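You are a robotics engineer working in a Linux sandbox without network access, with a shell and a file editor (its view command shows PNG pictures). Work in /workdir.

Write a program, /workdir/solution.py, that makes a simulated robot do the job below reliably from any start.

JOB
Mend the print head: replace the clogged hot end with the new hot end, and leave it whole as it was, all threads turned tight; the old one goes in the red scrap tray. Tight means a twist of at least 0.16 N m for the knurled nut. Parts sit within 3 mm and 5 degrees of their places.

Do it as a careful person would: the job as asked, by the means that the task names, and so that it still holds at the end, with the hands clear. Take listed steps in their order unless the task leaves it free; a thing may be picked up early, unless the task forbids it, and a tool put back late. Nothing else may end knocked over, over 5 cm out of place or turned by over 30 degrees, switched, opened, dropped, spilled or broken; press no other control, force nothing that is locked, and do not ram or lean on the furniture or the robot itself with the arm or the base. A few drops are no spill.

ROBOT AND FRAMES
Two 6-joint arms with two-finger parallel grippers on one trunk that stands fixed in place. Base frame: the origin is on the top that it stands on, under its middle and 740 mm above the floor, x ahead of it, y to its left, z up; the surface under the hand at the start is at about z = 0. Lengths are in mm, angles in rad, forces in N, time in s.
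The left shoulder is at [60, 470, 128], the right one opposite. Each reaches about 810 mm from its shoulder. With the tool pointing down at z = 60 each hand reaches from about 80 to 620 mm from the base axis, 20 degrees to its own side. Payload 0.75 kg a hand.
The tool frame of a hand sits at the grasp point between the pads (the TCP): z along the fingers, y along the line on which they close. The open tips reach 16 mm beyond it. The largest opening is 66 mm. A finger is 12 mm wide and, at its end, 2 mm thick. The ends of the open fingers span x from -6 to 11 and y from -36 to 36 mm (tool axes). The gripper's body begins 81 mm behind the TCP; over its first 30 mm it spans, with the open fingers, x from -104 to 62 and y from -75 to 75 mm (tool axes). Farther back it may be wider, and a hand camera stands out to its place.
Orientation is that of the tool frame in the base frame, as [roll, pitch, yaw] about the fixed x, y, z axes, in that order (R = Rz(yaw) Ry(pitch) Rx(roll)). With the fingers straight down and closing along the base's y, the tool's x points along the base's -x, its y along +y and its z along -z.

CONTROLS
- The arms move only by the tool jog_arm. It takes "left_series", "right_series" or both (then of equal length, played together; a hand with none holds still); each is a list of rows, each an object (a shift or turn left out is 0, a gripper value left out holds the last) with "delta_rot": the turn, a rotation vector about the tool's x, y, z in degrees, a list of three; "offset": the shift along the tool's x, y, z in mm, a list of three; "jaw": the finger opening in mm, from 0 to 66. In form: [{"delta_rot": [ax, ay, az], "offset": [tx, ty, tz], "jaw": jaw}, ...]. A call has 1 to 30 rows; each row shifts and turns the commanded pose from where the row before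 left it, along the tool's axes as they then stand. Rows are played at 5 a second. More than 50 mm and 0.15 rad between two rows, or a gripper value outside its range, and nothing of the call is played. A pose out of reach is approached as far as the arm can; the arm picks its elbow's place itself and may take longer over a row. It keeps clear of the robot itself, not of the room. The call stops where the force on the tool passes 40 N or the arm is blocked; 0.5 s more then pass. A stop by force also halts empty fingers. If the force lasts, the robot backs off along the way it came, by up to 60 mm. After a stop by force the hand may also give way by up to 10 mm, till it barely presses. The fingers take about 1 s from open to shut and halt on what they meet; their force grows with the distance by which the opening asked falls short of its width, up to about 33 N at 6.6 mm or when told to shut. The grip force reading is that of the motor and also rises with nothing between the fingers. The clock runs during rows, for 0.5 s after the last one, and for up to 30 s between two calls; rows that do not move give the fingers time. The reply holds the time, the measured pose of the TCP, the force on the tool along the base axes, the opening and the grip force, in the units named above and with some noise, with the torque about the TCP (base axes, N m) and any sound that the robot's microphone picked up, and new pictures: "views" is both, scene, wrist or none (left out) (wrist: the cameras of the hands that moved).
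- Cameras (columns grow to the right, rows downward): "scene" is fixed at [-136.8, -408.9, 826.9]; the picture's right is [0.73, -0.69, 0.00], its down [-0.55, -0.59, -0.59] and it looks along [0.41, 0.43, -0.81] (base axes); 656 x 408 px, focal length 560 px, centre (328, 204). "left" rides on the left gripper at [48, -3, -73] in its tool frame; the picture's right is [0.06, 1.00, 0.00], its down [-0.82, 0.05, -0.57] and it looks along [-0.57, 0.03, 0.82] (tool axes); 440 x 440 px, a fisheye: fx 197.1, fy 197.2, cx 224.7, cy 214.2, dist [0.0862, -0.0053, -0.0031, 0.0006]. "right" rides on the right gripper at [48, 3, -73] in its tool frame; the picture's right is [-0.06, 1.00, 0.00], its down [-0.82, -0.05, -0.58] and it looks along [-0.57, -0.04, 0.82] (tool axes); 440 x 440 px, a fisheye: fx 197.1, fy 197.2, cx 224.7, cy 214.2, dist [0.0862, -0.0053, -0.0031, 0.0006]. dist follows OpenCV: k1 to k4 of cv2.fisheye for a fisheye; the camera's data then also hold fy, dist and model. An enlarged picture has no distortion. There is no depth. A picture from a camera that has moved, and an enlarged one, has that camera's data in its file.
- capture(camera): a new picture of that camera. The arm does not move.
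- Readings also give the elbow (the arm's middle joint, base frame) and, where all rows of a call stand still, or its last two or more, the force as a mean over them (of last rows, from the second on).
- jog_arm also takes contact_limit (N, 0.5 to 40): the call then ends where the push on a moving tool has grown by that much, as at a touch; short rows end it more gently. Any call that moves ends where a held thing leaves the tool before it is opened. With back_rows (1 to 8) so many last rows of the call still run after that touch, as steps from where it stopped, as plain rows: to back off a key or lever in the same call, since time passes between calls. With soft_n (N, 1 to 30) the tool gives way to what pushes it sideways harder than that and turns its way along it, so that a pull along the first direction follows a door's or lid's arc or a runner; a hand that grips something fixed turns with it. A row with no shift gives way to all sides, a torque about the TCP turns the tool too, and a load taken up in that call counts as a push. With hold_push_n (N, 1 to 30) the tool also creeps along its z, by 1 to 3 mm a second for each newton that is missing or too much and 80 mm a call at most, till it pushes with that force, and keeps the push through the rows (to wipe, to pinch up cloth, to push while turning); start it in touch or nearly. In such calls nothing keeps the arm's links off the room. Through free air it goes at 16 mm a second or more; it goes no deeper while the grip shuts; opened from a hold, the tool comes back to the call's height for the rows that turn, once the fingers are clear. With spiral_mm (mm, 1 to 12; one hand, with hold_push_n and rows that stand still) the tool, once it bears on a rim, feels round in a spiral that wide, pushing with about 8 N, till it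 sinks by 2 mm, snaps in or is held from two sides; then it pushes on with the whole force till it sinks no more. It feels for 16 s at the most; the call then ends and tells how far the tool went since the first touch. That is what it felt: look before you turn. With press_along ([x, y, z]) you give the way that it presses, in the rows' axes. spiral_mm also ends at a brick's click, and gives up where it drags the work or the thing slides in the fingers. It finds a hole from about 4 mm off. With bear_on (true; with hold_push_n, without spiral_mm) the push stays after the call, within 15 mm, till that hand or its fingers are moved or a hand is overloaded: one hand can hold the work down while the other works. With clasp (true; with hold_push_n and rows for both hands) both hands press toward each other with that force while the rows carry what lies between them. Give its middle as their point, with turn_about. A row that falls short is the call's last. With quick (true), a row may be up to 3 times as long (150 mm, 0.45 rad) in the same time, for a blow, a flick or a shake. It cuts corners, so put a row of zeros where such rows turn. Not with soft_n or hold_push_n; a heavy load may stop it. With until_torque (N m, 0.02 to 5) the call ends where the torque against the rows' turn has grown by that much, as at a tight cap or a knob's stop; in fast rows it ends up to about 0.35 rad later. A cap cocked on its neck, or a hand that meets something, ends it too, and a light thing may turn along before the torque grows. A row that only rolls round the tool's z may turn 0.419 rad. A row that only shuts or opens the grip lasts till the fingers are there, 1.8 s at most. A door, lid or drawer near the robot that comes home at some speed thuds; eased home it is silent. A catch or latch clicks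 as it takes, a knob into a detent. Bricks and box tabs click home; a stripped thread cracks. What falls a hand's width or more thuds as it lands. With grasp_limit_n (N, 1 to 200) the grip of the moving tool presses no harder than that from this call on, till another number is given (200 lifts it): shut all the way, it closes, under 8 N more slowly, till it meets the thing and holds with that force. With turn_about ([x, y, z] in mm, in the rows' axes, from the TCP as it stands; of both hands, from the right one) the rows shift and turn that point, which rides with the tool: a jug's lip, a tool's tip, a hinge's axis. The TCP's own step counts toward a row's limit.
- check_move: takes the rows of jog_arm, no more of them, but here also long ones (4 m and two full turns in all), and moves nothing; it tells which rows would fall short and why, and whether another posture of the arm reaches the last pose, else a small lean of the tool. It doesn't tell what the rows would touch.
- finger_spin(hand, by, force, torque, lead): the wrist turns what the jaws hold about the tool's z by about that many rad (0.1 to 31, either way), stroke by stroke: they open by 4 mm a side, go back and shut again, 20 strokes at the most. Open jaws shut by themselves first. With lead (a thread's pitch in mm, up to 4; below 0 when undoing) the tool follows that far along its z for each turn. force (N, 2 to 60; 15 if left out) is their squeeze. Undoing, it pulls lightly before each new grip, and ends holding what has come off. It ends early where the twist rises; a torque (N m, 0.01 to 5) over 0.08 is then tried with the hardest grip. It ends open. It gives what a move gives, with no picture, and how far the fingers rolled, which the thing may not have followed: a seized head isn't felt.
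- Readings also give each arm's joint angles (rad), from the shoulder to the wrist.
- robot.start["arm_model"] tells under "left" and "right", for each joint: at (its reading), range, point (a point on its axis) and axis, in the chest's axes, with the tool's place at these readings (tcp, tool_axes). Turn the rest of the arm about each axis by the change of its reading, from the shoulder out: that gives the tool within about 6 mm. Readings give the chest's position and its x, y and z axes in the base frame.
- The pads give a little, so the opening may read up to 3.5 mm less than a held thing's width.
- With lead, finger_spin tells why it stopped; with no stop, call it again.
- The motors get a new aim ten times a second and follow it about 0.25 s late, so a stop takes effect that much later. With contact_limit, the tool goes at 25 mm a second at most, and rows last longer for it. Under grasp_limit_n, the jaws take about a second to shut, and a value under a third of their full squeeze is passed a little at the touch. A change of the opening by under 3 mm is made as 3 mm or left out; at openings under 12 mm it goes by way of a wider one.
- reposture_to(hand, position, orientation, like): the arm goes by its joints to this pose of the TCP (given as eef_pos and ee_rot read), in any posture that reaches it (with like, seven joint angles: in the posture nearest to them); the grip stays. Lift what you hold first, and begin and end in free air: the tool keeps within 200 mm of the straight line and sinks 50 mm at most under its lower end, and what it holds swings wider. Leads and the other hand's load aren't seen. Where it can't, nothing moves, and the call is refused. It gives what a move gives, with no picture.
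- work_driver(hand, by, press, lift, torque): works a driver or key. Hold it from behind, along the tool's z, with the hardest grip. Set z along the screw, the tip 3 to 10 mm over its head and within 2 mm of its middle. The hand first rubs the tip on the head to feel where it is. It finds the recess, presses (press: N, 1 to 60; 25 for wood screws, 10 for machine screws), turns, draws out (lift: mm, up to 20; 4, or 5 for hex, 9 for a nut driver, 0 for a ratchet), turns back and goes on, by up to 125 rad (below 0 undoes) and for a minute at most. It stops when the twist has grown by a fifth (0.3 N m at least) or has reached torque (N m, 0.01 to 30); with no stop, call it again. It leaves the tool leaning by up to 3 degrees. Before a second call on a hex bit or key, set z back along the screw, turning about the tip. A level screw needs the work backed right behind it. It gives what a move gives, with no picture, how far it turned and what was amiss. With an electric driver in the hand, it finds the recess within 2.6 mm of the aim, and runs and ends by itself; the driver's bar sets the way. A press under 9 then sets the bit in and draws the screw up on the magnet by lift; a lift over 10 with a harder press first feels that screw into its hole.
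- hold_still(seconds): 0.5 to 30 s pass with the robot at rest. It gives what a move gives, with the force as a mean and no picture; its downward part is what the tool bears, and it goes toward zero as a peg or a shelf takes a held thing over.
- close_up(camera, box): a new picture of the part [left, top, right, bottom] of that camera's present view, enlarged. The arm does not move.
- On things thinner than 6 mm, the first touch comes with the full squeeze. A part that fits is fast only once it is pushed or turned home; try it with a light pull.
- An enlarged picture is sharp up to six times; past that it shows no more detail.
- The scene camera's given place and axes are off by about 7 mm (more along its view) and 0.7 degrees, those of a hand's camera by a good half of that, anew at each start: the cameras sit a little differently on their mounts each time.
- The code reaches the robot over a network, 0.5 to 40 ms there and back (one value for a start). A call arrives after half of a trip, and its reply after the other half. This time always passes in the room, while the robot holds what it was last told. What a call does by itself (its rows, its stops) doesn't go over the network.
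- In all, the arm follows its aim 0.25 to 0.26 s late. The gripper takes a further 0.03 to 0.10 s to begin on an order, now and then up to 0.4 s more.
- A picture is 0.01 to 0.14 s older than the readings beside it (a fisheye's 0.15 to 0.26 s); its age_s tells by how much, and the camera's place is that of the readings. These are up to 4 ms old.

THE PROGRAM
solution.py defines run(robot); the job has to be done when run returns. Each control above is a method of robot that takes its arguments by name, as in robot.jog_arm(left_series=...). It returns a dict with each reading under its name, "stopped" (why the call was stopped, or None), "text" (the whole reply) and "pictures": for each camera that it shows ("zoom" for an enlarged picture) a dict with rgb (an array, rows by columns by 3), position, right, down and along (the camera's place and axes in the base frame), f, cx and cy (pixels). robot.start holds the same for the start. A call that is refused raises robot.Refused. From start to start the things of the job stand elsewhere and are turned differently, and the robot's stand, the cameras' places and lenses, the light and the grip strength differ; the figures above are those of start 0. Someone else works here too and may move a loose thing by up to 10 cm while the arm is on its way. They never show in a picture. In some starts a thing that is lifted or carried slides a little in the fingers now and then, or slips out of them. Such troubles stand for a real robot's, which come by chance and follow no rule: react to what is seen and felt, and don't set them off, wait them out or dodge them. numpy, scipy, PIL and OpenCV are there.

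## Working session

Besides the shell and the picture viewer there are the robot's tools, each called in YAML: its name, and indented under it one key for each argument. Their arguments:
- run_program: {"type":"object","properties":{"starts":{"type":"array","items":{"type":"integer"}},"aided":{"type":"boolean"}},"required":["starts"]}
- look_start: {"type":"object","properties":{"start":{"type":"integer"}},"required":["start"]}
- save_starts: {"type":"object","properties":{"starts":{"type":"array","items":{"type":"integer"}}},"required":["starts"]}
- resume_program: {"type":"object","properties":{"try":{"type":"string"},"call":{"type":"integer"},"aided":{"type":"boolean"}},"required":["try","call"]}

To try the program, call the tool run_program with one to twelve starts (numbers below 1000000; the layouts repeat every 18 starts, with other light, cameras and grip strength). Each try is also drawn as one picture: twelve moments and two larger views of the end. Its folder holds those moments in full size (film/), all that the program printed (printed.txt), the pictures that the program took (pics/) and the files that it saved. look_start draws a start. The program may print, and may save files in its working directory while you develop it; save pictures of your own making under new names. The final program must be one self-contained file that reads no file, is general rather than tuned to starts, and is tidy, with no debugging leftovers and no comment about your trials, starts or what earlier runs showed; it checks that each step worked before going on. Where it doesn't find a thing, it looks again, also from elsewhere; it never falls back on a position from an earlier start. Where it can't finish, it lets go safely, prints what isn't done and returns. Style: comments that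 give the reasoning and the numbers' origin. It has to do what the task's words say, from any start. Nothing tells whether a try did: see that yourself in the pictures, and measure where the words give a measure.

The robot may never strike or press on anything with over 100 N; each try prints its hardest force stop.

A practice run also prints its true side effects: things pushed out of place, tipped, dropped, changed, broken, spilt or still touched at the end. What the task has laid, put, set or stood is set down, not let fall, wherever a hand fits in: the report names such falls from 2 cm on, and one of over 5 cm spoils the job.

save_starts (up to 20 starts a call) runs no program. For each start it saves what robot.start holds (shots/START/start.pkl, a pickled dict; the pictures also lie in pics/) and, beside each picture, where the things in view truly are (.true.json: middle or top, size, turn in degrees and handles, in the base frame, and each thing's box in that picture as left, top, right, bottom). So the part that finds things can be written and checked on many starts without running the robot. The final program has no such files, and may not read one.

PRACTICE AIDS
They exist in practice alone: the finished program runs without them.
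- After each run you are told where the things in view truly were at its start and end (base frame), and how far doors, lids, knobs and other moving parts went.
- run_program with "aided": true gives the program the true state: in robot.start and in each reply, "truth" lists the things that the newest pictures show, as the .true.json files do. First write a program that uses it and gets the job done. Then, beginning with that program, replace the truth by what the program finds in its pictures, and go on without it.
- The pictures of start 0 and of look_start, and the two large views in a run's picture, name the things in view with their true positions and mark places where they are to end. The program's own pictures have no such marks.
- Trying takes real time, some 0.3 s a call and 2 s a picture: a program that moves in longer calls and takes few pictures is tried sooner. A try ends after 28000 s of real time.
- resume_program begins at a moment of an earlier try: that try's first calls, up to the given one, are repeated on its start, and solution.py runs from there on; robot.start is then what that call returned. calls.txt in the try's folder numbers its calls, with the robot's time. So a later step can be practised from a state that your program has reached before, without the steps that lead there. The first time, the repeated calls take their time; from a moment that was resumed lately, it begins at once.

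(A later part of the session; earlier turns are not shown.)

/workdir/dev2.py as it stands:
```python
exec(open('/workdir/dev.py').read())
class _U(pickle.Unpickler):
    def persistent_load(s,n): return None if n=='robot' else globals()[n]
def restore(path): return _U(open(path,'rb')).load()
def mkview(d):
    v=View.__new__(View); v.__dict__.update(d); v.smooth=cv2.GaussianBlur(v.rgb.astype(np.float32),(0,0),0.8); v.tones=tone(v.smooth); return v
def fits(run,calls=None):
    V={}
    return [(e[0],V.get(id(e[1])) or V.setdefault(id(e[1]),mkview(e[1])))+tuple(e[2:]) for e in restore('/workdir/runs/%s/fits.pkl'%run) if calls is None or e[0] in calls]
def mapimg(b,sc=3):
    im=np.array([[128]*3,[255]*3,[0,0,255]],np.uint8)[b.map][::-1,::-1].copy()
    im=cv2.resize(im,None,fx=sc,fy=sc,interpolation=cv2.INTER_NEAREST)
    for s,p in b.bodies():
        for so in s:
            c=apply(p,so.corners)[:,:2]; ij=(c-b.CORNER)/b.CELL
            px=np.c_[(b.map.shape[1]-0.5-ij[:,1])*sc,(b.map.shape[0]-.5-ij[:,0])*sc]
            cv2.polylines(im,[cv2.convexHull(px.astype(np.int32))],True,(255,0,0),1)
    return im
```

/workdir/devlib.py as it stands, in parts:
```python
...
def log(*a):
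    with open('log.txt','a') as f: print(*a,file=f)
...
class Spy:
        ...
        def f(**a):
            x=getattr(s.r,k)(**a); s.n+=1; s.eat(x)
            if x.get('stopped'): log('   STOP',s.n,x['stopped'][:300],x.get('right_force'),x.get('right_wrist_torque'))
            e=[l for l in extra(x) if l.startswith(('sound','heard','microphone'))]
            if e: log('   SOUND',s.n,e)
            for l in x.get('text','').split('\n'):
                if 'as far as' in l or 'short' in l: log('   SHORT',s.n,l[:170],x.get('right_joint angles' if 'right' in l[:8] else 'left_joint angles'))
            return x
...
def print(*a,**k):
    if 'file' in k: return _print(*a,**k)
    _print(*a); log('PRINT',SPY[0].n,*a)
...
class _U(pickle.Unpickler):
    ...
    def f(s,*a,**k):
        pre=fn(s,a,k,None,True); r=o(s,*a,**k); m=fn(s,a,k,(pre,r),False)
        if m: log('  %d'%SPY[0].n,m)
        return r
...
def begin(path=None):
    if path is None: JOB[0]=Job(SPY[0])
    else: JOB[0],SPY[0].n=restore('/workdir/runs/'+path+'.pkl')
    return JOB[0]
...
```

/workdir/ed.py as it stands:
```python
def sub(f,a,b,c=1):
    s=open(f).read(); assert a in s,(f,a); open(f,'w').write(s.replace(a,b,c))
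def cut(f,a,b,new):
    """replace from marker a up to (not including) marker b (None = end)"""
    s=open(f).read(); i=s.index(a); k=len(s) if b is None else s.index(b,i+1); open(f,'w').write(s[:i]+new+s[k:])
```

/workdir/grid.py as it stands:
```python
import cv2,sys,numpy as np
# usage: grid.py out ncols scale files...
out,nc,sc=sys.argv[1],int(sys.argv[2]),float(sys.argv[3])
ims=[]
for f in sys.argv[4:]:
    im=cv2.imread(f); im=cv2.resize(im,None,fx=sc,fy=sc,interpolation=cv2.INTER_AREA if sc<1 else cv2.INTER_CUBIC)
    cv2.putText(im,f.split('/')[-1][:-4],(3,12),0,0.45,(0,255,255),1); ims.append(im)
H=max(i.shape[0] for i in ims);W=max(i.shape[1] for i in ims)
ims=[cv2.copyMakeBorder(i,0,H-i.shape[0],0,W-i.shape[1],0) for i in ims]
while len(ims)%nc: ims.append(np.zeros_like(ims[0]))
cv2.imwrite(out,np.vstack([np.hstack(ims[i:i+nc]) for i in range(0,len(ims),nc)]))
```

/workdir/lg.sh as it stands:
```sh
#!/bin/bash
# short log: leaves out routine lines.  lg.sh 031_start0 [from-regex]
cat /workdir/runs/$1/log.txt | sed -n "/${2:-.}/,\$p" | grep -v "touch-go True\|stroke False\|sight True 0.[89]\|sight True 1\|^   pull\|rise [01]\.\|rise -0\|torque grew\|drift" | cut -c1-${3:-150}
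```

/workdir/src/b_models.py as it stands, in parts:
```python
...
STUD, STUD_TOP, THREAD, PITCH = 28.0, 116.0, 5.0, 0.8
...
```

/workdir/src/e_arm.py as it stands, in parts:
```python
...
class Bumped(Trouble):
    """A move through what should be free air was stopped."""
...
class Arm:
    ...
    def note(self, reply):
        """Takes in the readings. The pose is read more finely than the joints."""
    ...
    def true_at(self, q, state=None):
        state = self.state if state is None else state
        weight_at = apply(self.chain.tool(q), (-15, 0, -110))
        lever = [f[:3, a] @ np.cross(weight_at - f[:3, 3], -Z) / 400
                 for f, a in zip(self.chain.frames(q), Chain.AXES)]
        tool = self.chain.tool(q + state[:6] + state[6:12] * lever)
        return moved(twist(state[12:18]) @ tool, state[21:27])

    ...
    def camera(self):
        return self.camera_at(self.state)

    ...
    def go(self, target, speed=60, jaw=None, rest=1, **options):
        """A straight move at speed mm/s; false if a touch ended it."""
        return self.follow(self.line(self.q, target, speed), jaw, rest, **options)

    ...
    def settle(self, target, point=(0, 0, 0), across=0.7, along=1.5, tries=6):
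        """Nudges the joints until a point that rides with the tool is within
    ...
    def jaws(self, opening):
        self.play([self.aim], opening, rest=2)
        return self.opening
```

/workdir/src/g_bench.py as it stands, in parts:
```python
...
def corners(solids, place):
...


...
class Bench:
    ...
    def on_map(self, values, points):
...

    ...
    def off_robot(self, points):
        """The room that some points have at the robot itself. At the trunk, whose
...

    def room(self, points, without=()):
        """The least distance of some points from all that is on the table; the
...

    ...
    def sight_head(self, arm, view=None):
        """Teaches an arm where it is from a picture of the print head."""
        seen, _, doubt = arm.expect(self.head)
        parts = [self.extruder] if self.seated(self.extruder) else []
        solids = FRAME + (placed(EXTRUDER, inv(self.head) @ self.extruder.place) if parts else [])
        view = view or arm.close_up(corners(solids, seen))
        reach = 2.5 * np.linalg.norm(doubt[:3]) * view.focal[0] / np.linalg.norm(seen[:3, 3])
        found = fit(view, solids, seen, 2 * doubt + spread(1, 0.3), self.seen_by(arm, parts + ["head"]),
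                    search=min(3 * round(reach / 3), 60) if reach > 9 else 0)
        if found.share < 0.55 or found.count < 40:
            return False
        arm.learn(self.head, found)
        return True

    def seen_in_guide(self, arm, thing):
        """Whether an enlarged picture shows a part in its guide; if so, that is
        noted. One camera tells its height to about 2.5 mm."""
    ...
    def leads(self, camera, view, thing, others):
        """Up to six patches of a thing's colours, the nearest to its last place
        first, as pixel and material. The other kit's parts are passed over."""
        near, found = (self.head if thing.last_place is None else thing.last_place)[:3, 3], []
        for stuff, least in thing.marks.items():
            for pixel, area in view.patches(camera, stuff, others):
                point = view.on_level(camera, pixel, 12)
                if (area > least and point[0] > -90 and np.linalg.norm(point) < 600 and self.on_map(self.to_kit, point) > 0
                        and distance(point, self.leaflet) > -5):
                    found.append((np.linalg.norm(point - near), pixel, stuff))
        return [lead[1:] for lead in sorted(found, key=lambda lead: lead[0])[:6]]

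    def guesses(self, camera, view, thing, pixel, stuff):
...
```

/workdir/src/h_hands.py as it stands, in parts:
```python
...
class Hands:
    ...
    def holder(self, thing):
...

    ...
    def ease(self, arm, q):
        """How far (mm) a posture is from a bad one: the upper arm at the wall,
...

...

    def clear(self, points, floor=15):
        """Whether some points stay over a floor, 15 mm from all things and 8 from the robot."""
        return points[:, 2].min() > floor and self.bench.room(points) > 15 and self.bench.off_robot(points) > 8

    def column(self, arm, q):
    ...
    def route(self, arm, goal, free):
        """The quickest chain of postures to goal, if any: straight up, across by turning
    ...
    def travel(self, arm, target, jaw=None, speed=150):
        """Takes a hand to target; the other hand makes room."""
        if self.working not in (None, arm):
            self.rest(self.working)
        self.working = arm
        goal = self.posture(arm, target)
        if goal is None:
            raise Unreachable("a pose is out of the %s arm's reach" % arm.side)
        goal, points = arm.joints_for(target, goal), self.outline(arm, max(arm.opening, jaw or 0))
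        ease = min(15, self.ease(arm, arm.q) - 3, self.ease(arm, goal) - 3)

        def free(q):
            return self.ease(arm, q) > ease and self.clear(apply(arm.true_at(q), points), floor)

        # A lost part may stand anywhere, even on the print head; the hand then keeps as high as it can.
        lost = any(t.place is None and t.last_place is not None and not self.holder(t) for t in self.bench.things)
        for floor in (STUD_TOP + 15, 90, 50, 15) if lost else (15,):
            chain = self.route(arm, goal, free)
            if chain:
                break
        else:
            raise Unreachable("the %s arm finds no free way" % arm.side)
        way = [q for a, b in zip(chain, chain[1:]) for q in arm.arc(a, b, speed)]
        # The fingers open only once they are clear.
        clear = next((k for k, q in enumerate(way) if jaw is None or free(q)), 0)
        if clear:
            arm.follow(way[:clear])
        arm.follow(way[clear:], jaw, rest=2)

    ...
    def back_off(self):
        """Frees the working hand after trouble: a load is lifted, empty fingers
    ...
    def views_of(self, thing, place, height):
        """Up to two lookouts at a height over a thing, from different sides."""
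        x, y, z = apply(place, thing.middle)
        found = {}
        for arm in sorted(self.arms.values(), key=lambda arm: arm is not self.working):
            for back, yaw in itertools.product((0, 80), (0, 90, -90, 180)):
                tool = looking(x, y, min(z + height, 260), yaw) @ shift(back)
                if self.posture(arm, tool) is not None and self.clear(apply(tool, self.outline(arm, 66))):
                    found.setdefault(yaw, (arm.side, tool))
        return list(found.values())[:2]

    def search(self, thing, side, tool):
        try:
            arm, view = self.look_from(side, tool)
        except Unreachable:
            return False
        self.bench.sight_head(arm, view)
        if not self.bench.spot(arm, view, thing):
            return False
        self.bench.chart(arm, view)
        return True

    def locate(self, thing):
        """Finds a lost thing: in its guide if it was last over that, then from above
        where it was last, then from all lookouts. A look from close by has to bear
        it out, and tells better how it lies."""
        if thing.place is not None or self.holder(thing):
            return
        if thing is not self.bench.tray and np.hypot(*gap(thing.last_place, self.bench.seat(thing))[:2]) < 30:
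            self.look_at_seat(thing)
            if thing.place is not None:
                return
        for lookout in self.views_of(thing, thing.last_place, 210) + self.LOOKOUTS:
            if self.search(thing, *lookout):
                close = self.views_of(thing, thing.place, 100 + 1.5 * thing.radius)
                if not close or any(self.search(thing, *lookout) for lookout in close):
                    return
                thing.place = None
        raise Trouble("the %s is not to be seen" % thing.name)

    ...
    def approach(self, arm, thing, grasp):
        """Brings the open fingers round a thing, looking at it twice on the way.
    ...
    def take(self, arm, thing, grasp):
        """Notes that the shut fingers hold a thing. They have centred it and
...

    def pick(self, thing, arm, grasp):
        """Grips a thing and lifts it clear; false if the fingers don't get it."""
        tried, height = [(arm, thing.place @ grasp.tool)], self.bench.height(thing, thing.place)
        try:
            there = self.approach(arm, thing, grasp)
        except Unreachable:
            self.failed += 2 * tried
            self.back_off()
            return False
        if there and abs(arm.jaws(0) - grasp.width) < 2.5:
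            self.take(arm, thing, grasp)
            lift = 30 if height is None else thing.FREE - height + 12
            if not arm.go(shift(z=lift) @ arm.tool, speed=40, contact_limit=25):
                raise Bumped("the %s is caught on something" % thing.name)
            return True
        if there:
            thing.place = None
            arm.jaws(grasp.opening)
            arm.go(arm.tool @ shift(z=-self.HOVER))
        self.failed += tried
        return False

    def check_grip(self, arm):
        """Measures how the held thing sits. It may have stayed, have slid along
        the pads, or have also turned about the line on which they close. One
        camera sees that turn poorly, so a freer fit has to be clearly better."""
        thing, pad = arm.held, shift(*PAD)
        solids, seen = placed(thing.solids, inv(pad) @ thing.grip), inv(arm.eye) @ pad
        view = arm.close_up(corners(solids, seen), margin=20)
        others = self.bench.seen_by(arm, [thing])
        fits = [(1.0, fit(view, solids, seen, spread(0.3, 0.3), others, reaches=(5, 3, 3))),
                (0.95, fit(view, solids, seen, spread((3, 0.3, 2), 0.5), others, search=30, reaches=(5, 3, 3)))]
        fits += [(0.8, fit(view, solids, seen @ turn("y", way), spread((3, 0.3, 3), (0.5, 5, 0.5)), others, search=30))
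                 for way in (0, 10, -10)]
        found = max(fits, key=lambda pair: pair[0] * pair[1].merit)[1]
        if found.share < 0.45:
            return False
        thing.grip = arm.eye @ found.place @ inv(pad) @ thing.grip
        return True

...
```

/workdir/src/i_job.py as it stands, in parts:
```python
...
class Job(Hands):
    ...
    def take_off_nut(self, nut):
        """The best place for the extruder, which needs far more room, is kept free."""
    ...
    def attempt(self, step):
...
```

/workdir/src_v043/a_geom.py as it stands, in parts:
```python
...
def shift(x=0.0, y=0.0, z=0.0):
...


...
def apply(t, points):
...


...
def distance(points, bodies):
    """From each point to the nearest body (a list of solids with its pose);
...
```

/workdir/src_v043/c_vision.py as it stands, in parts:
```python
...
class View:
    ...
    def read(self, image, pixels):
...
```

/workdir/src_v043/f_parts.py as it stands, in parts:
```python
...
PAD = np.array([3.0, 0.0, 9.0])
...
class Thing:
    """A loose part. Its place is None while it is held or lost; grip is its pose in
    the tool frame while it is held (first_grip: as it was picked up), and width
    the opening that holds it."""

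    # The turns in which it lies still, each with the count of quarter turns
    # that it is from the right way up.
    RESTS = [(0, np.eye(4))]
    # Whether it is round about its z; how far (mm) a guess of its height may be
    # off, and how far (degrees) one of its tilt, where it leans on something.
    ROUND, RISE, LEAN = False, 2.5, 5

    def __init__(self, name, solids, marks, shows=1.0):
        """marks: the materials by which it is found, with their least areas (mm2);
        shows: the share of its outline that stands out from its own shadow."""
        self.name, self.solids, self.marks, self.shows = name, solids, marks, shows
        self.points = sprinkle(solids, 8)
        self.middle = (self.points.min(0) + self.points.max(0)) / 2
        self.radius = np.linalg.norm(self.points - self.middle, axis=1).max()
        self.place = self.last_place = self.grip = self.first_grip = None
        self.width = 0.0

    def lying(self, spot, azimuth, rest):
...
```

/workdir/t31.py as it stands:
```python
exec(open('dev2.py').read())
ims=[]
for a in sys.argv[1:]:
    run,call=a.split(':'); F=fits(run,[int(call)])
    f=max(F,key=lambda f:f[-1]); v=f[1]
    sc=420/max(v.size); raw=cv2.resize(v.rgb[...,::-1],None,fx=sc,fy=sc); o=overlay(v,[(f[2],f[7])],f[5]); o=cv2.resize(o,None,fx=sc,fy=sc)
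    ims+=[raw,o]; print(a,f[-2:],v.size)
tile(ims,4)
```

View /workdir/v/a.png

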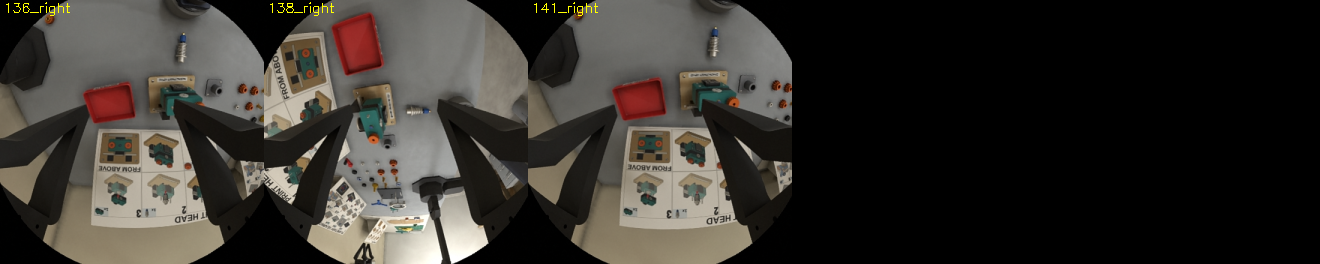

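```bash
cd /workdir && cat > /tmp/p2.py <<'E'
exec(open('/workdir/ed.py').read())
H='src/h_hands.py'
sub(H,'''    def clear(self, points, floor=15):
        """Whether some points stay over a floor, 15 mm from all things and 8 from the robot."""
        return points[:, 2].min() > floor and self.bench.room(points) > 15 and self.bench.off_robot(points) > 8
''','''    def clear(self, points, floor=15, share=1.0):
        """Whether some points stay over a floor, and keep 15 mm from all things
        and 8 from the robot, or a share of that."""
        return points[:, 2].min() > floor and min(self.bench.room(points) / 15, self.bench.off_robot(points) / 8) > share
''')
cut(H,'        def free(q):','            chain = self.route(arm, goal, free)','''        ends = np.array([arm.tool[:3, 3], target[:3, 3]])

        def free(q):
            tool = arm.true_at(q)
            share = min(np.linalg.norm(ends - tool[:3, 3], axis=1).min() / 200, 1) if in_nook else 1
            return self.ease(arm, q) > ease and self.clear(apply(tool, points), floor, share)

        # A lost part may stand anywhere, even on the print head; the hand then keeps as high as it can.
        # Where it has to get into or out of a nook, its margins dwindle over the last 200 mm.
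        lost = any(t.place is None and t.last_place is not None and not self.holder(t) for t in self.bench.things)
        for in_nook, floor in itertools.product((False, True), (STUD_TOP + 15, 90, 50, 15) if lost else (15,)):
''')
sub(H,'''self.ease(arm, goal) - 3)

        ends''','''self.ease(arm, goal) - 3)
        ends''')
sub(H,'itertools.product((0, 80), (0, 90, -90, 180))','itertools.product((0, 80, 160), (0, 90, -90, 180))')
sub(H,'''    def search(self, thing, side, tool):''','''    def lookouts_for(self, thing):
        """Over where a lost thing was last, all usual ones, and then nearer to the first
        four places where its colours have shown: a picture's rim shows too little of it."""
        thing.glimpses, places = [], []
        yield from self.views_of(thing, thing.last_place, 210) + self.LOOKOUTS
        for point in thing.glimpses:
            if all(np.linalg.norm(point - other) > 50 for other in places):
                places.append(point)
        for point in places[:4]:
            yield from self.views_of(thing, shift(*point), 130)

    def search(self, thing, side, tool):''')
sub(H,'''        """Finds a lost thing: in its guide if it was last over that, then from above
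        where it was last, then from all lookouts. A look from close by has to bear
        it out, and tells better how it lies."""''','''        """Finds a lost thing: in its guide if it was last over that, or else anywhere.
        A look from close by has to bear it out, and tells better how it lies."""''')
sub(H,'for lookout in self.views_of(thing, thing.last_place, 210) + self.LOOKOUTS:','for lookout in self.lookouts_for(thing):')
G='src/g_bench.py'
sub(G,'''                    found.append((np.linalg.norm(point - near), pixel, stuff))
''','''                    found.append((np.linalg.norm(point - near), pixel, stuff))
                    thing.glimpses.append(point)
''')
F='src/f_parts.py'
sub(F,'        self.width = 0.0\n','        self.width, self.glimpses = 0.0, []\n')
sub(F,'''the tool frame while it is held (first_grip: as it was picked up), and width
    the opening that holds it."""''','''the tool frame while it is held (first_grip: as it was picked up), width the
    opening that holds it, and glimpses are places where its colours have shown."""''')
E
python3 /tmp/p2.py; cat > e47.py <<'E'
def resync(j,robot):
    for a in j.arms.values():
        a.note(robot.start); a.held=None; a.way=np.zeros(6); a.aim=a.chain.tool(a.q-a.sag)
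    for t in j.bench.things: t.glimpses=[]
def run2(robot):
    j=begin('046_start47/ck_s1'); resync(j,robot); n=j.bench.nuts[0]; n.place=None; n.last_place=shift(211,-112,131); j.working=j.right
    log(j.attempt(lambda:j.take_off_nut(n)))
E
./mk.sh e47.py
```

```text
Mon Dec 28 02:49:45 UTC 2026
```

resume_program:
  try: "046_start47"
  call: 111
  aided: true

```text
start 47: the program ran to its end; ended at 791 s after 302 calls; force stops 3, the hardest at 42 N; side effects: none; picture: runs/047_start47/film.png
truly, at the start (base frame, mm): new hot end middle [123.0, -15.0, 12.0], turned 82.0 degrees; extruder middle [248.0, -40.0, 94.0], turned -90.0 degrees; knurled nut middle [241.0, -12.0, 116.0], turned -90.0 degrees; knurled nut middle [241.0, -68.0, 116.0], turned -90.0 degrees; scrap top [256.0, -215.0, 4.0], turned -87.0 degrees; print head leaflet middle [470.0, -82.0, 133.0], turned -98.0 degrees; red scrap tray middle [256.0, -215.0, 16.0], turned -87.0 degrees; spacer middle [303.0, 218.0, 6.0], turned -99.0 degrees; planet gear middle [234.0, 221.0, 11.0], turned -72.0 degrees; spacer middle [372.0, 217.0, 6.0], turned -101.0 degrees; crank middle [438.0, 209.0, 16.0], turned -82.0 degrees; planet gear middle [302.0, 286.0, 11.0], turned -77.0 degrees; planet gear middle [239.0, 287.0, 11.0], turned -115.0 degrees; spacer middle [371.0, 284.0, 6.0], turned -92.0 degrees; thumb nut middle [437.0, 280.0, 8.0], turned -90.0 degrees; brass bush middle [303.0, 350.0, 11.0], turned -109.0 degrees
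truly, at the end (base frame, mm): new hot end middle [123.0, -15.0, 12.0], turned 82.0 degrees; extruder middle [248.0, -40.0, 94.0], turned -90.0 degrees; knurled nut middle [241.0, -12.0, 116.0], turned -90.0 degrees; knurled nut middle [-8.0, -339.0, 8.0], turned 71.0 degrees; red scrap tray middle [256.0, -215.0, 16.0], turned -87.0 degrees; sun gear middle [365.0, 415.0, 24.0], turned -72.0 degrees; thumb nut middle [430.0, 412.0, 8.0], turned -90.0 degrees; thumb nut middle [366.0, 350.0, 8.0], turned -90.0 degrees; brass bush middle [304.0, 411.0, 11.0], turned -76.0 degrees; large bearing middle [438.0, 350.0, 4.0], turned -83.0 degrees; brass bush middle [303.0, 350.0, 11.0], turned -109.0 degrees; spacer middle [371.0, 284.0, 6.0], turned -92.0 degrees; thumb nut middle [437.0, 280.0, 8.0], turned -90.0 degrees; planet gear middle [302.0, 286.0, 11.0], turned -77.0 degrees; gearbox leaflet middle [624.0, 540.0, 133.0], turned -90.0 degrees; gearbox base middle [299.0, 540.0, 32.0], turned -90.0 degrees
trying again: the knurled nut is not to be seen
trying again: the knurled nut is not to be seen
trying again: the knurled nut is not to be seen
trying again: stopped in row 1 (right hand): the force on the tool passed its limit at 40 N (the readings are from after the stop); the commanded pose is now the measured one
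trying again: stopped in row 2 (right hand): the force on the tool passed its limit at 42 N (the readings are from after the stop); the commanded pose is now the measured one
trying again: stopped in row 2 (right hand): the force on the tool passed its limit at 42 N (the readings are from after the stop); the commanded pose is now the measured one
```

```bash
cd /workdir && ./lg.sh 047_start47 . 210 | head -70; python3 grid.py v/a.png 3 0.65 runs/047_start47/film/*1[0-2]*.png 2>&1 | tail -1; ls runs/047_start47/film
```

```text
  21 measure knurled nut 0.70 n38 [ 0.7  1.6 -0.4 -1.7 -0.3  7.9]
  24 sight False 0.88 n30 [-0.3  0.3  0.1  0.   0.  -0. ]
  37 measure knurled nut 0.65 n15 [-0.2 -0.5 -0.1  0.  -0.   2.6]
  42 measure knurled nut 0.66 n30 [ 0.1  0.3 -0.1 -0.   0.  -0.9]
  44 sight False 0.00 n0 [-0.2 -0.5 -0.3 -0.2  0.1  0. ]
  46 measure knurled nut 0.30 n36 [-0.  -0.1  0.  -0.  -0.  -0.2]
  48 sight False 0.00 n0 [-0. -0. -0. -0.  0.  0.]
  50 measure knurled nut 0.39 n33 [-0.  -0.3  0.3  0.   0.   0. ]
  52 measure knurled nut 0.31 n29 [-1.5  5.3  0.1 -0.   0.1  5.1]
  67 measure knurled nut 0.51 n34 [ 0.   0.1 -0.3 -0.  -0.  -0.6]
  70 sight False 0.00 n0 [ 0.3 -0.  -0.1 -0.  -0.   0. ]
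  72 measure knurled nut 0.43 n34 [ 1.4  0.  -0.1 -0.1 -0.   0.1]
  74 measure knurled nut 0.40 n33 [ 2.1  3.5 -0.2 -0.  -0.   0.5]
  76 sight False 0.00 n0 [ 0. -0. -0. -0. -0.  0.]
  78 measure knurled nut 0.33 n33 [ 0.1  0.   0.   0.1 -0.  -0. ]
  80 measure knurled nut 0.34 n37 [-0.  -0.2 -0.   0.   0.   0.6]
  82 sight False 0.00 n0 [ 0. -0. -0. -0. -0.  0.]
  84 measure knurled nut 0.53 n33 [-0.  -0.1  0.1 -0.  -0.  -0.4]
  86 measure knurled nut 0.31 n35 [-1.2  1.2  0.   0.1 -0.1 11. ]
  88 sight False 0.00 n0 [ 0. -0. -0. -0. -0.  0.]
  90 measure knurled nut 0.25 n25 [-0.1 -0.   0.1  0.1  0.   0.9]
  92 measure knurled nut 0.32 n24 [ 0.3  1.7 -0.2  0.   0.1  7.6]
PRINT 92 trying again: the knurled nut is not to be seen
  94 sight False 0.95 n20 [ 0. -0. -0. -0. -0.  0.]
  96 measure knurled nut 0.61 n32 [-0.2 -0.  -0.  -0.  -0.  -0.9]
  98 sight False 0.00 n0 [ 0. -0. -0. -0. -0.  0.]
  100 measure knurled nut 0.45 n32 [-0.  -0.1 -0.  -0.  -0.1 -0.5]
  111 measure knurled nut 0.55 n15 [-0.7 -1.4 -0.2  0.  -0.1  2.7]
  116 measure knurled nut 0.44 n22 [-0.1 -0.   0.2 -0.  -0.  -1.9]
  118 measure knurled nut 0.64 n29 [-0.   0.3 -0.1 -0.   0.  -0.9]
  133 measure knurled nut 0.51 n34 [ 0.   0.1 -0.3  0.   0.  -0.4]
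  136 sight False 0.00 n0 [ 0.2  0.   0.  -0.  -0.   0. ]
  138 measure knurled nut 0.29 n29 [ 0.1 -0.   0.1  0.  -0.   0. ]
  140 sight False 0.00 n0 [ 0.  0.  0. -0. -0.  0.]
  142 measure knurled nut 0.38 n31 [ 0.8  0.2  0.   0.2  0.  -3.6]
  144 measure knurled nut 0.38 n29 [-0.2  0.3 -0.2 -0.   0.   0.2]
  146 sight False 0.00 n0 [ 0.  0.  0. -0. -0.  0.]
  148 measure knurled nut 0.36 n18 [ 0.2  0.  -0.  -0.   0.  -0. ]
  150 measure knurled nut 0.32 n24 [ 1.   0.3 -0.2 -0.  -0.  -5.2]
  152 sight False 0.00 n0 [ 0.  0.  0. -0. -0.  0.]
  154 measure knurled nut 0.40 n37 [-0.   0.2 -0.2  0.   0.1 -0.3]
  156 measure knurled nut 0.36 n32 [-0.1 -0.1  0.1 -0.  -0.  -0.9]
  158 measure knurled nut 0.33 n25 [ 0.3  1.6 -0.3  0.   0.   6.8]
PRINT 158 trying again: the knurled nut is not to be seen
  160 sight False 0.95 n20 [ 0.  0.  0. -0. -0.  0.]
  162 sight False 0.00 n0 [ 0.  0.  0. -0. -0.  0.]
  165 measure knurled nut 0.43 n27 [-6.1 -6.5 -0.2  0.   0.  36.7]
  167 measure knurled nut 0.31 n26 [-0.   0.1 -0.2  0.  -0.   0. ]
  178 measure knurled nut 0.83 n62 [ 0.8  1.3 -0.3 -1.5 -0.3  6.5]
  181 sight False 0.97 n29 [ 0.  -0.  -0.4  0.  -0.1 -0. ]
  185 measure knurled nut 0.63 n29 [ 0.   0.2 -0.1 -0.   0.  -0.7]
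  190 sight True 0.79 n111 [ 0.1 -0.6 -0.3 -0.2 -0.1 -0. ]
  201 sight False 0.00 n0 [ 0.1 -0.   0.  -0.   0.   0. ]
  203 measure knurled nut 0.52 n33 [-0.  -0.1  0.  -0.  -0.  -0.5]
  205 measure knurled nut 0.32 n27 [5.1 3.2 0.1 0.1 0.  2.9]
  207 sight False 0.00 n0 [ 0. -0.  0. -0.  0.  0.]
  209 measure knurled nut 0.44 n31 [-0.1 -0.   0.  -0.  -0.  -0.8]
  211 measure knurled nut 0.29 n33 [ 1.5 -0.1  0.   0.1 -0.  -9.9]
  213 sight False 0.00 n0 [ 0. -0.  0. -0.  0.  0.]
  215 measure knurled nut 0.38 n30 [-0.8 -0.1 -0.1 -0.  -0.  -1.4]
  217 sight False 0.00 n0 [ 0. -0.  0. -0.  0.  0.]
  219 measure knurled nut 0.37 n33 [-0.2 -0.1 -0.2 -0.  -0.   0.2]
  221 measure knurled nut 0.31 n24 [ -0.2  -2.9   0.    0.   -0.1 -16. ]
PRINT 221 trying again: the knurled nut is not to be seen
  224 sight False 0.94 n30 [ 0. -0.  0. -0.  0.  0.]
  235 measure knurled nut 0.84 n63 [ 0.9  1.3 -0.3 -1.6 -0.6  6.6]
  238 sight False 1.00 n23 [ 0.1  0.1 -0.3  0.  -0.1  0. ]
  242 measure knurled nut 0.64 n30 [-0.   0.2 -0.1 -0.   0.  -1.2]
  247 sight True 0.78 n108 [ 0.2 -0.4 -0.2 -0.1 -0.2 -0. ]
  257 measure knurled nut 0.00 n0 [ 0.  0.  0. -0. -0.  0.]
00_0s.png
01_30s.png
02_64s.png
03_86s.png
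04_123s.png
05_155s.png
06_241s.png
07_315s.png
08_452s.png
09_569s.png
10_746s.png
11_791s.png
```

```bash
cd /workdir && ./lg.sh 047_start47 "  257 meas" 230 | grep -v "measure\|sight" | head; python3 t31.py 047_start47:21 047_start47:46 047_start47:50 047_start47:84 && python3 -c "
import cv2,numpy as np
a=cv2.imread('v/a.png'); b=cv2.imread('runs/047_start47/film/11_791s.png'); s=1100/a.shape[1]; a=cv2.resize(a,None,fx=s,fy=s); b=cv2.resize(b,None,fx=600/b.shape[1],fy=600/b.shape[1]); b=cv2.copyMakeBorder(b,0,0,0,a.shape[1]-b.shape[1],0); cv2.imwrite('v/a.png',np.vstack([a,b]))"
```

```text
  290 settle False 6 [-0.3 -0.1  1.4]
False
047_start47:21 (np.float64(0.6980792176553556), np.float64(38.79690523304443)) [440 440]
047_start47:46 (np.float64(0.29843900302084647), np.float64(36.59558330382624)) [440 440]
047_start47:50 (np.float64(0.38892617921423317), np.float64(33.8486029268283)) [440 440]
047_start47:84 (np.float64(0.5214518299227102), np.float64(32.469712531296544)) [440 440]
```

View /workdir/v/a.png

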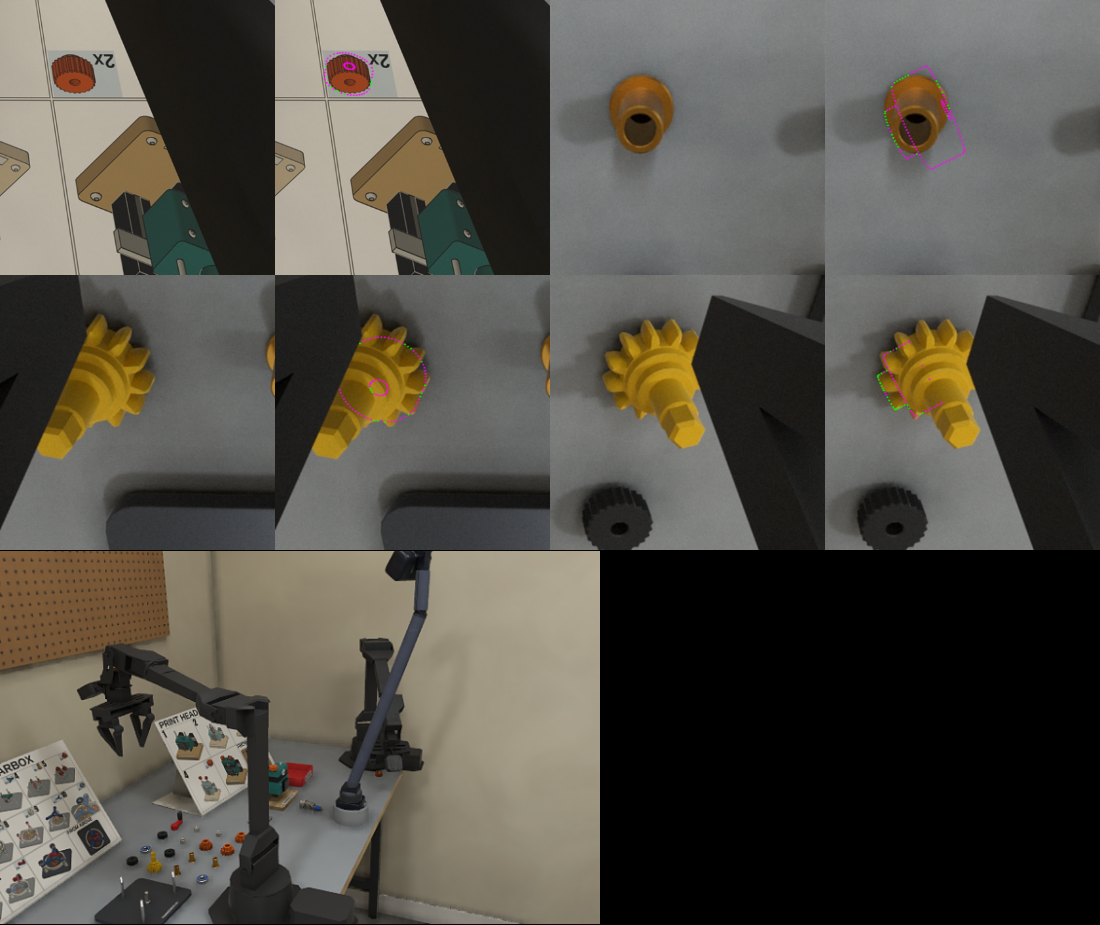

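```bash
cd /workdir && tail -22 runs/047_start47/log.txt | cut -c1-250; python3 grid.py v/a.png 3 0.8 $(ls runs/047_start47/pics/*.png | tail -6)
```

```text
  280 measure knurled nut 0.90 n136 [ 1.9 -0.8 -0.3  0.3  0.1 -0. ]
  282 measure knurled nut 0.85 n158 [ 0.5 -0.4 -1.2 -0.4 -0.3 -0. ]
  284 touch-go True miss [-0.4 -0.3  1.6  0.4  0.3 -0. ] F [-2.6  1.9 11.9]
  290 settle False 6 [-0.3 -0.1  1.4]
   STOP 291 stopped in row 1 (right hand): the force on the tool passed its limit at 40 N (the readings are from after the stop); the commanded pose is now the measured one [0.7, -1.0, -0.1] [0.04, 0.05, 0.12]
PRINT 291 trying again: stopped in row 1 (right hand): the force on the tool passed its limit at 40 N (the readings are from after the stop); the commanded pose is now the measured one
  293 touch-go True miss [ 0.2 -2.6 -2.3  0.3  1.   0.5] F [-0.6 -0.5 -5.6]
  295 sight False 0.00 n0 [ 0.  0. -0.  0.  0.  0.]
  296 measure knurled nut 0.85 n136 [-1.3 -0.8 -0.2  0.3  0.4 -0. ]
  298 measure knurled nut 0.86 n158 [ 0.3  0.  -0.7  0.  -0.2 -0. ]
  301 touch-go True miss [-0.5  0.   2.3  0.4  0.3  0.7] F [-0.1  5.  16.9]
   STOP 305 stopped in row 2 (right hand): the force on the tool passed its limit at 42 N (the readings are from after the stop); the commanded pose is now the measured one [0.4, 1.6, 1.9] [0.07, -0.08, -0.02]
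PRINT 305 trying again: stopped in row 2 (right hand): the force on the tool passed its limit at 42 N (the readings are from after the stop); the commanded pose is now the measured one
  307 touch-go True miss [ 0.7  0.9 -1.4  0.4  0.1  0.6] F [-0.5 -0.2 -5.8]
  309 sight False 0.00 n0 [ 0.  0. -0.  0.  0.  0.]
  310 measure knurled nut 0.86 n137 [-0.1  0.3  0.2  0.   0.  -0. ]
  312 measure knurled nut 0.86 n164 [-0.4 -0.9 -0.2 -0.1  0.1 -0. ]
  313 touch-go True miss [-0.6  0.5  2.5 -0.1 -0.   0.4] F [-1.6  5.6 16.6]
   STOP 317 stopped in row 2 (right hand): the force on the tool passed its limit at 42 N (the readings are from after the stop); the commanded pose is now the measured one [-0.5, 2.9, 3.1] [0.04, 0.21, -0.12]
PRINT 317 trying again: stopped in row 2 (right hand): the force on the tool passed its limit at 42 N (the readings are from after the stop); the commanded pose is now the measured one
  319 touch-go True miss [ 0.1  0.5 -0.9  0.3  0.2  0.2] F [ 0.6 -0.4 -4.7]
False
```

View /workdir/v/a.png

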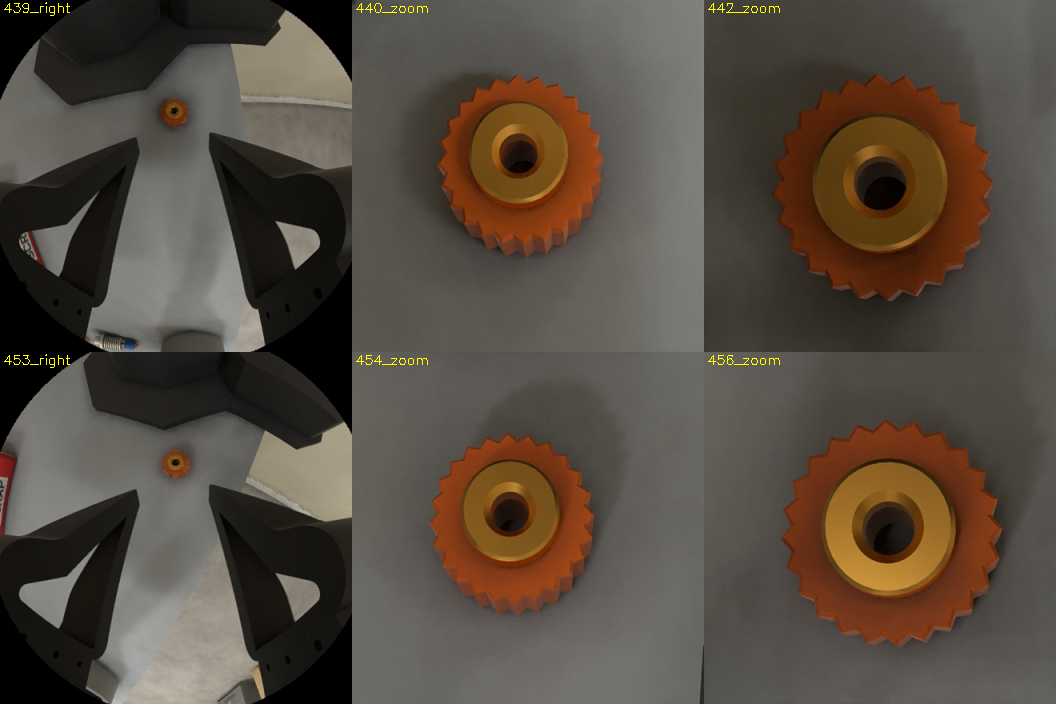

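```bash
cd /workdir && cat runs/04[0-36]_*/log.txt | python3 -c "
import sys,re,numpy as np
L=sys.stdin.read().split('\n'); F=[]
for i,l in enumerate(L):
    if 'touch-go' in l:
        a=re.findall(r'\[([^\]]*)\]',l); f=np.array(a[1].split(),float); m=np.array(a[0].split(),float)
        nxt=[x for x in L[i+1:i+3] if 'take' in x]
        if nxt:
            F.append(f[2])
            if f[2]>6.5 or 'False' in l: print(l.strip()[:90],'|',nxt[0].strip()[:70])
print(len(F),np.percentile(F,[0,5,50,95,99,100]))
"; grep -h "STOP" runs/04[0-36]_*/log.txt | grep -v "as was asked\|amount asked\|held thing" | cut -c1-140 | head
```

```text
300 touch-go True miss [ 0.2  0.1  1.9 -0.1  0.1 -0.2] F [-2.2  0.1 10.2] | 307 take right clogged hot end w13.6 cost 6.1 at [275. -65.  13.]
239 touch-go True miss [ 1.  -0.6 -1.  -0.4  0.  -0.1] F [3.2 3.7 8.4] | 242 take right new hot end w20.5 cost 2.0 at [87. 23. 13.]
306 [-3.1    1.725  3.15   4.1    5.65  10.2  ]
```

```bash
cd /workdir && cat > t42.py <<'E'
exec(open('/workdir/dev2.py').read())
J,n=restore('runs/046_start47/ck_s1.pkl'); b=J.bench
print(b.head[:3,3],[ (corners(*l).round().tolist()) for l in b.leaflet])
F=fits('047_start47',[21]); f=F[-1]; print(len(F),f[7][:3,3])
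cv2.imwrite('v/b.png',mapimg(b,3))
E
python3 t42.py; grep -n "def patches" -A22 src/c_vision.py; sed -n 1,12p runs/047_start47/log.txt | cut -c1-120; ls runs/047_start47/pics | head -20 | tr '\n' ' '
```

```text
[250.8  -41.19   0.  ] [[[374.0, -286.0, 0.0], [567.0, -296.0, 0.0], [567.0, -296.0, 265.0], [508.0, -293.0, 265.0], [397.0, 157.0, 0.0], [590.0, 148.0, 0.0], [590.0, 148.0, 265.0], [531.0, 151.0, 265.0]]]
6 [129.37  40.07 415.4 ]
76:    def patches(self, camera, stuff, bodies=()):
77-        """The middle pixel of each patch of a colour, and the area (mm2) of table
78-        that it covers. What known bodies account for is left out."""
79-        mask = self.coloured(stuff)
80-        pixels = np.argwhere(mask)[:, ::-1]
81-        alike = ("black", "finger", "burnt", "teal") if stuff == "black" else (stuff,)
82-        known = np.zeros_like(mask)
83-        known[mask] = np.isin(first_hit(bodies, self.rays(pixels))[0], alike) | ~self.holds(pixels, 2)
84-        labels, _ = ndimage.label(ndimage.binary_opening(mask & ~ndimage.binary_dilation(known, iterations=2), np.ones((2, 2))))
85-        found = []
86-        for number, window in enumerate(ndimage.find_objects(labels), 1):
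87-            pixels = np.argwhere(labels[window] == number)[:, ::-1] + [window[1].start, window[0].start]
88-            cell = self.on_level(camera, pixels.mean(0) + np.array([[0, 0], [1, 0], [0, 1]]), 0)
89-            found.append((pixels.mean(0), len(pixels) * np.linalg.norm(np.cross(cell[1] - cell[0], cell[2] - cell[0]))))
90-        return found
91-
92-    def read(self, image, pixels):
93-        flat = np.float32(pixels).reshape(-1, pixels.shape[-2], 2)
94-        values = cv2.remap(image, flat, None, cv2.INTER_LINEAR, borderMode=cv2.BORDER_REPLICATE)
95-        return values.reshape(pixels.shape[:-1] + image.shape[2:])
96-
97-
98-def first_hit(bodies, rays):
  19 sight True 0.86 n118 [ 3.3 -2.   1.7 -0.   0.1 -0. ]
  21 measure knurled nut 0.70 n38 [ 0.7  1.6 -0.4 -1.7 -0.3  7.9]
  24 sight False 0.88 n30 [-0.3  0.3  0.1  0.   0.  -0. ]
  27 sight True 0.82 n99 [-0.4  0.4  0.3 -0.1  0.1 -0. ]
  29 sight True 0.81 n101 [ 0.6 -1.3  0.1 -0.   0.3 -0.1]
  32 sight True 0.84 n86 [-0.1  0.4  0.8  0.   0.1  0. ]
  35 sight True 0.94 n138 [-0.3  1.3 -0.1  0.2 -0.2  0.1]
  37 measure knurled nut 0.65 n15 [-0.2 -0.5 -0.1  0.  -0.   2.6]
  40 sight True 0.84 n144 [ 1.9  4.3  0.6  0.1 -0.5 -0. ]
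  42 measure knurled nut 0.66 n30 [ 0.1  0.3 -0.1 -0.   0.  -0.9]
  44 sight False 0.00 n0 [-0.2 -0.5 -0.3 -0.2  0.1  0. ]
  46 measure knurled nut 0.30 n36 [-0.  -0.1  0.  -0.  -0.  -0.2]
137_right.json 137_right.png 139_right.json 139_right.png 140_zoom.json 140_zoom.png 141_zoom.json 141_zoom.png 145_left.json 145_left.png 149_right.json 149_right.png 151_right.json 151_right.png 155_left.json 155_left.png 158_right.json 158_right.png 159_zoom.json 159_zoom.png 
```

View /workdir/v/b.png

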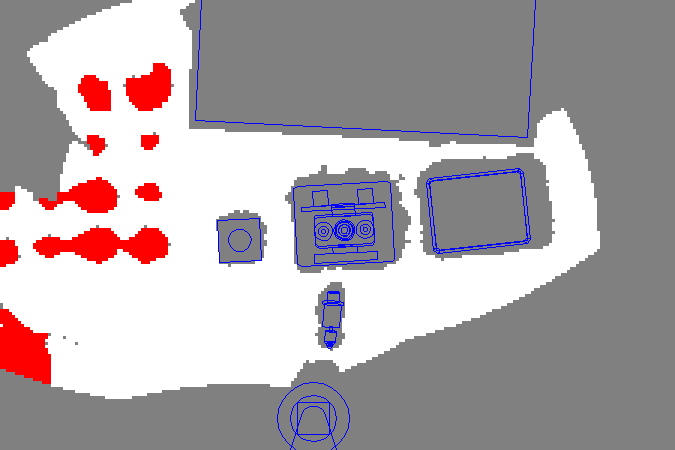

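```bash
cd /workdir && grep -n '"label"' src/*.py | cut -c1-200; sed -n 98,112p src/c_vision.py; cat > /tmp/p3.py <<'E'
exec(open('/workdir/ed.py').read())
H='src/h_hands.py'; G='src/g_bench.py'
sub(G,'''                if (area > least and point[0] > -90 and np.linalg.norm(point) < 600 and self.on_map(self.to_kit, point) > 0
                        and distance(point, self.leaflet) > -5):
''','''                if (area > least and point[0] > -90 and np.linalg.norm(point) < 600 and self.on_map(self.to_kit, point) > 0
                        and distance(np.linspace(camera[:3, 3], point, 40), self.leaflet).min() > -5):
''')
sub(G,"first, as pixel and material. The other kit's parts are passed over.","first, as pixel and material. The other kit's parts and the leaflet's\n        drawings are passed over.")
sub(H,'''        """Over where a lost thing was last, all usual ones, and then nearer to the first
        four places where its colours have shown: a picture's rim shows too little of it."""''','''        """Over where a lost thing was last, all usual ones, and then over the three nearest
        places where its colours have shown: a picture's rim shows too little of it."""''')
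sub(H,'for point in thing.glimpses:','for point in sorted(thing.glimpses, key=lambda point: np.linalg.norm(point - thing.last_place[:3, 3])):')
sub(H,'places[:4]','places[:3]')
sub(H,'''            return False
        arm.settle(target, PAD, 1.0, 1.0)
''','''            return False
        # On the way down, friction reads as up to 5 N; more is the table under the tips.
        if arm.force[2] > 7:
            target = shift(z=arm.tool[2, 3] + 1.5 - target[2, 3]) @ target
        arm.settle(target, PAD, 1.0, 1.0)
''')
cut(H,'    def pick(self, thing','    def check_grip','''    def pick(self, thing, arm, grasp):
        """Grips a thing and lifts it clear; false if the fingers don't get it.
        The grasp counts as failed until it has worked."""
        height = self.bench.height(thing, thing.place)
        self.failed.append((arm, thing.place @ grasp.tool))
        try:
            if not self.approach(arm, thing, grasp):
                return False
        except Unreachable:
            self.failed.append(self.failed[-1])
            self.back_off()
            return False
        if abs(arm.jaws(0) - grasp.width) > 2.5:
            thing.place = None
            arm.jaws(grasp.opening)
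            arm.go(arm.tool @ shift(z=-self.HOVER))
            return False
        self.take(arm, thing, grasp)
        lift = 30 if height is None else thing.FREE - height + 12
        if not arm.go(shift(z=lift) @ arm.tool, speed=40, contact_limit=25):
            raise Bumped("the %s is caught on something" % thing.name)
        self.failed.pop()
        return True

''')
E
python3 /tmp/p3.py; ./mk.sh e47.py
```

```text
src/b_models.py:19:         block("label", (-41.5, -30.5), (-42, 42), (11, 12.2)),
src/g_bench.py:166:            self.leaflet = [([Solid("label", *[[(x, y, z) for x, z in LEAFLET] for y in ends], traced=False)], place)]
def first_hit(bodies, rays):
    """Material and distance of what each camera ray meets first. A body is a
    list of solids with its pose in the camera; a ray that misses sees the table."""
    stuff = np.full(len(rays), "table", object)
    nearest = np.full(len(rays), np.inf)
    for solids, place in bodies:
        eye, local = inv(place)[:3, 3], rays @ place[:3, :3]
        for solid in solids:
            depth = solid.depth(eye, local)
            stuff[depth < nearest] = solid.stuff
            nearest = np.minimum(nearest, depth)
    return stuff, nearest


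class Outline:
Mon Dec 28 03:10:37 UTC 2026
```

resume_program:
  try: "046_start47"
  call: 111
  aided: true

```text
start 47: the program ran to its end; ended at 467 s after 156 calls; force stops 0; side effects: none; picture: runs/048_start47/film.png
truly, at the start (base frame, mm): new hot end middle [123.0, -15.0, 12.0], turned 82.0 degrees; extruder middle [248.0, -40.0, 94.0], turned -90.0 degrees; knurled nut middle [241.0, -12.0, 116.0], turned -90.0 degrees; knurled nut middle [241.0, -68.0, 116.0], turned -90.0 degrees; scrap top [256.0, -215.0, 4.0], turned -87.0 degrees; print head leaflet middle [470.0, -82.0, 133.0], turned -98.0 degrees; red scrap tray middle [256.0, -215.0, 16.0], turned -87.0 degrees; spacer middle [303.0, 218.0, 6.0], turned -99.0 degrees; planet gear middle [234.0, 221.0, 11.0], turned -72.0 degrees; spacer middle [372.0, 217.0, 6.0], turned -101.0 degrees; crank middle [438.0, 209.0, 16.0], turned -82.0 degrees; planet gear middle [302.0, 286.0, 11.0], turned -77.0 degrees; planet gear middle [239.0, 287.0, 11.0], turned -115.0 degrees; spacer middle [371.0, 284.0, 6.0], turned -92.0 degrees; thumb nut middle [437.0, 280.0, 8.0], turned -90.0 degrees; brass bush middle [303.0, 350.0, 11.0], turned -109.0 degrees
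truly, at the end (base frame, mm): new hot end middle [123.0, -15.0, 12.0], turned 82.0 degrees; extruder middle [248.0, -40.0, 94.0], turned -90.0 degrees; knurled nut middle [241.0, -12.0, 116.0], turned -90.0 degrees; knurled nut middle [150.0, -174.0, 8.0], turned 72.0 degrees; red scrap tray middle [256.0, -215.0, 16.0], turned -87.0 degrees; sun gear middle [365.0, 415.0, 24.0], turned -72.0 degrees; thumb nut middle [430.0, 412.0, 8.0], turned -90.0 degrees; thumb nut middle [366.0, 350.0, 8.0], turned -90.0 degrees; brass bush middle [304.0, 411.0, 11.0], turned -76.0 degrees; large bearing middle [438.0, 350.0, 4.0], turned -83.0 degrees; print head leaflet middle [470.0, -82.0, 133.0], turned -98.0 degrees; brass bush middle [303.0, 350.0, 11.0], turned -109.0 degrees; spacer middle [371.0, 284.0, 6.0], turned -92.0 degrees; thumb nut middle [437.0, 280.0, 8.0], turned -90.0 degrees; gearbox leaflet middle [624.0, 540.0, 133.0], turned -90.0 degrees; planet gear middle [302.0, 286.0, 11.0], turned -77.0 degrees
trying again: the knurled nut is not to be seen
```

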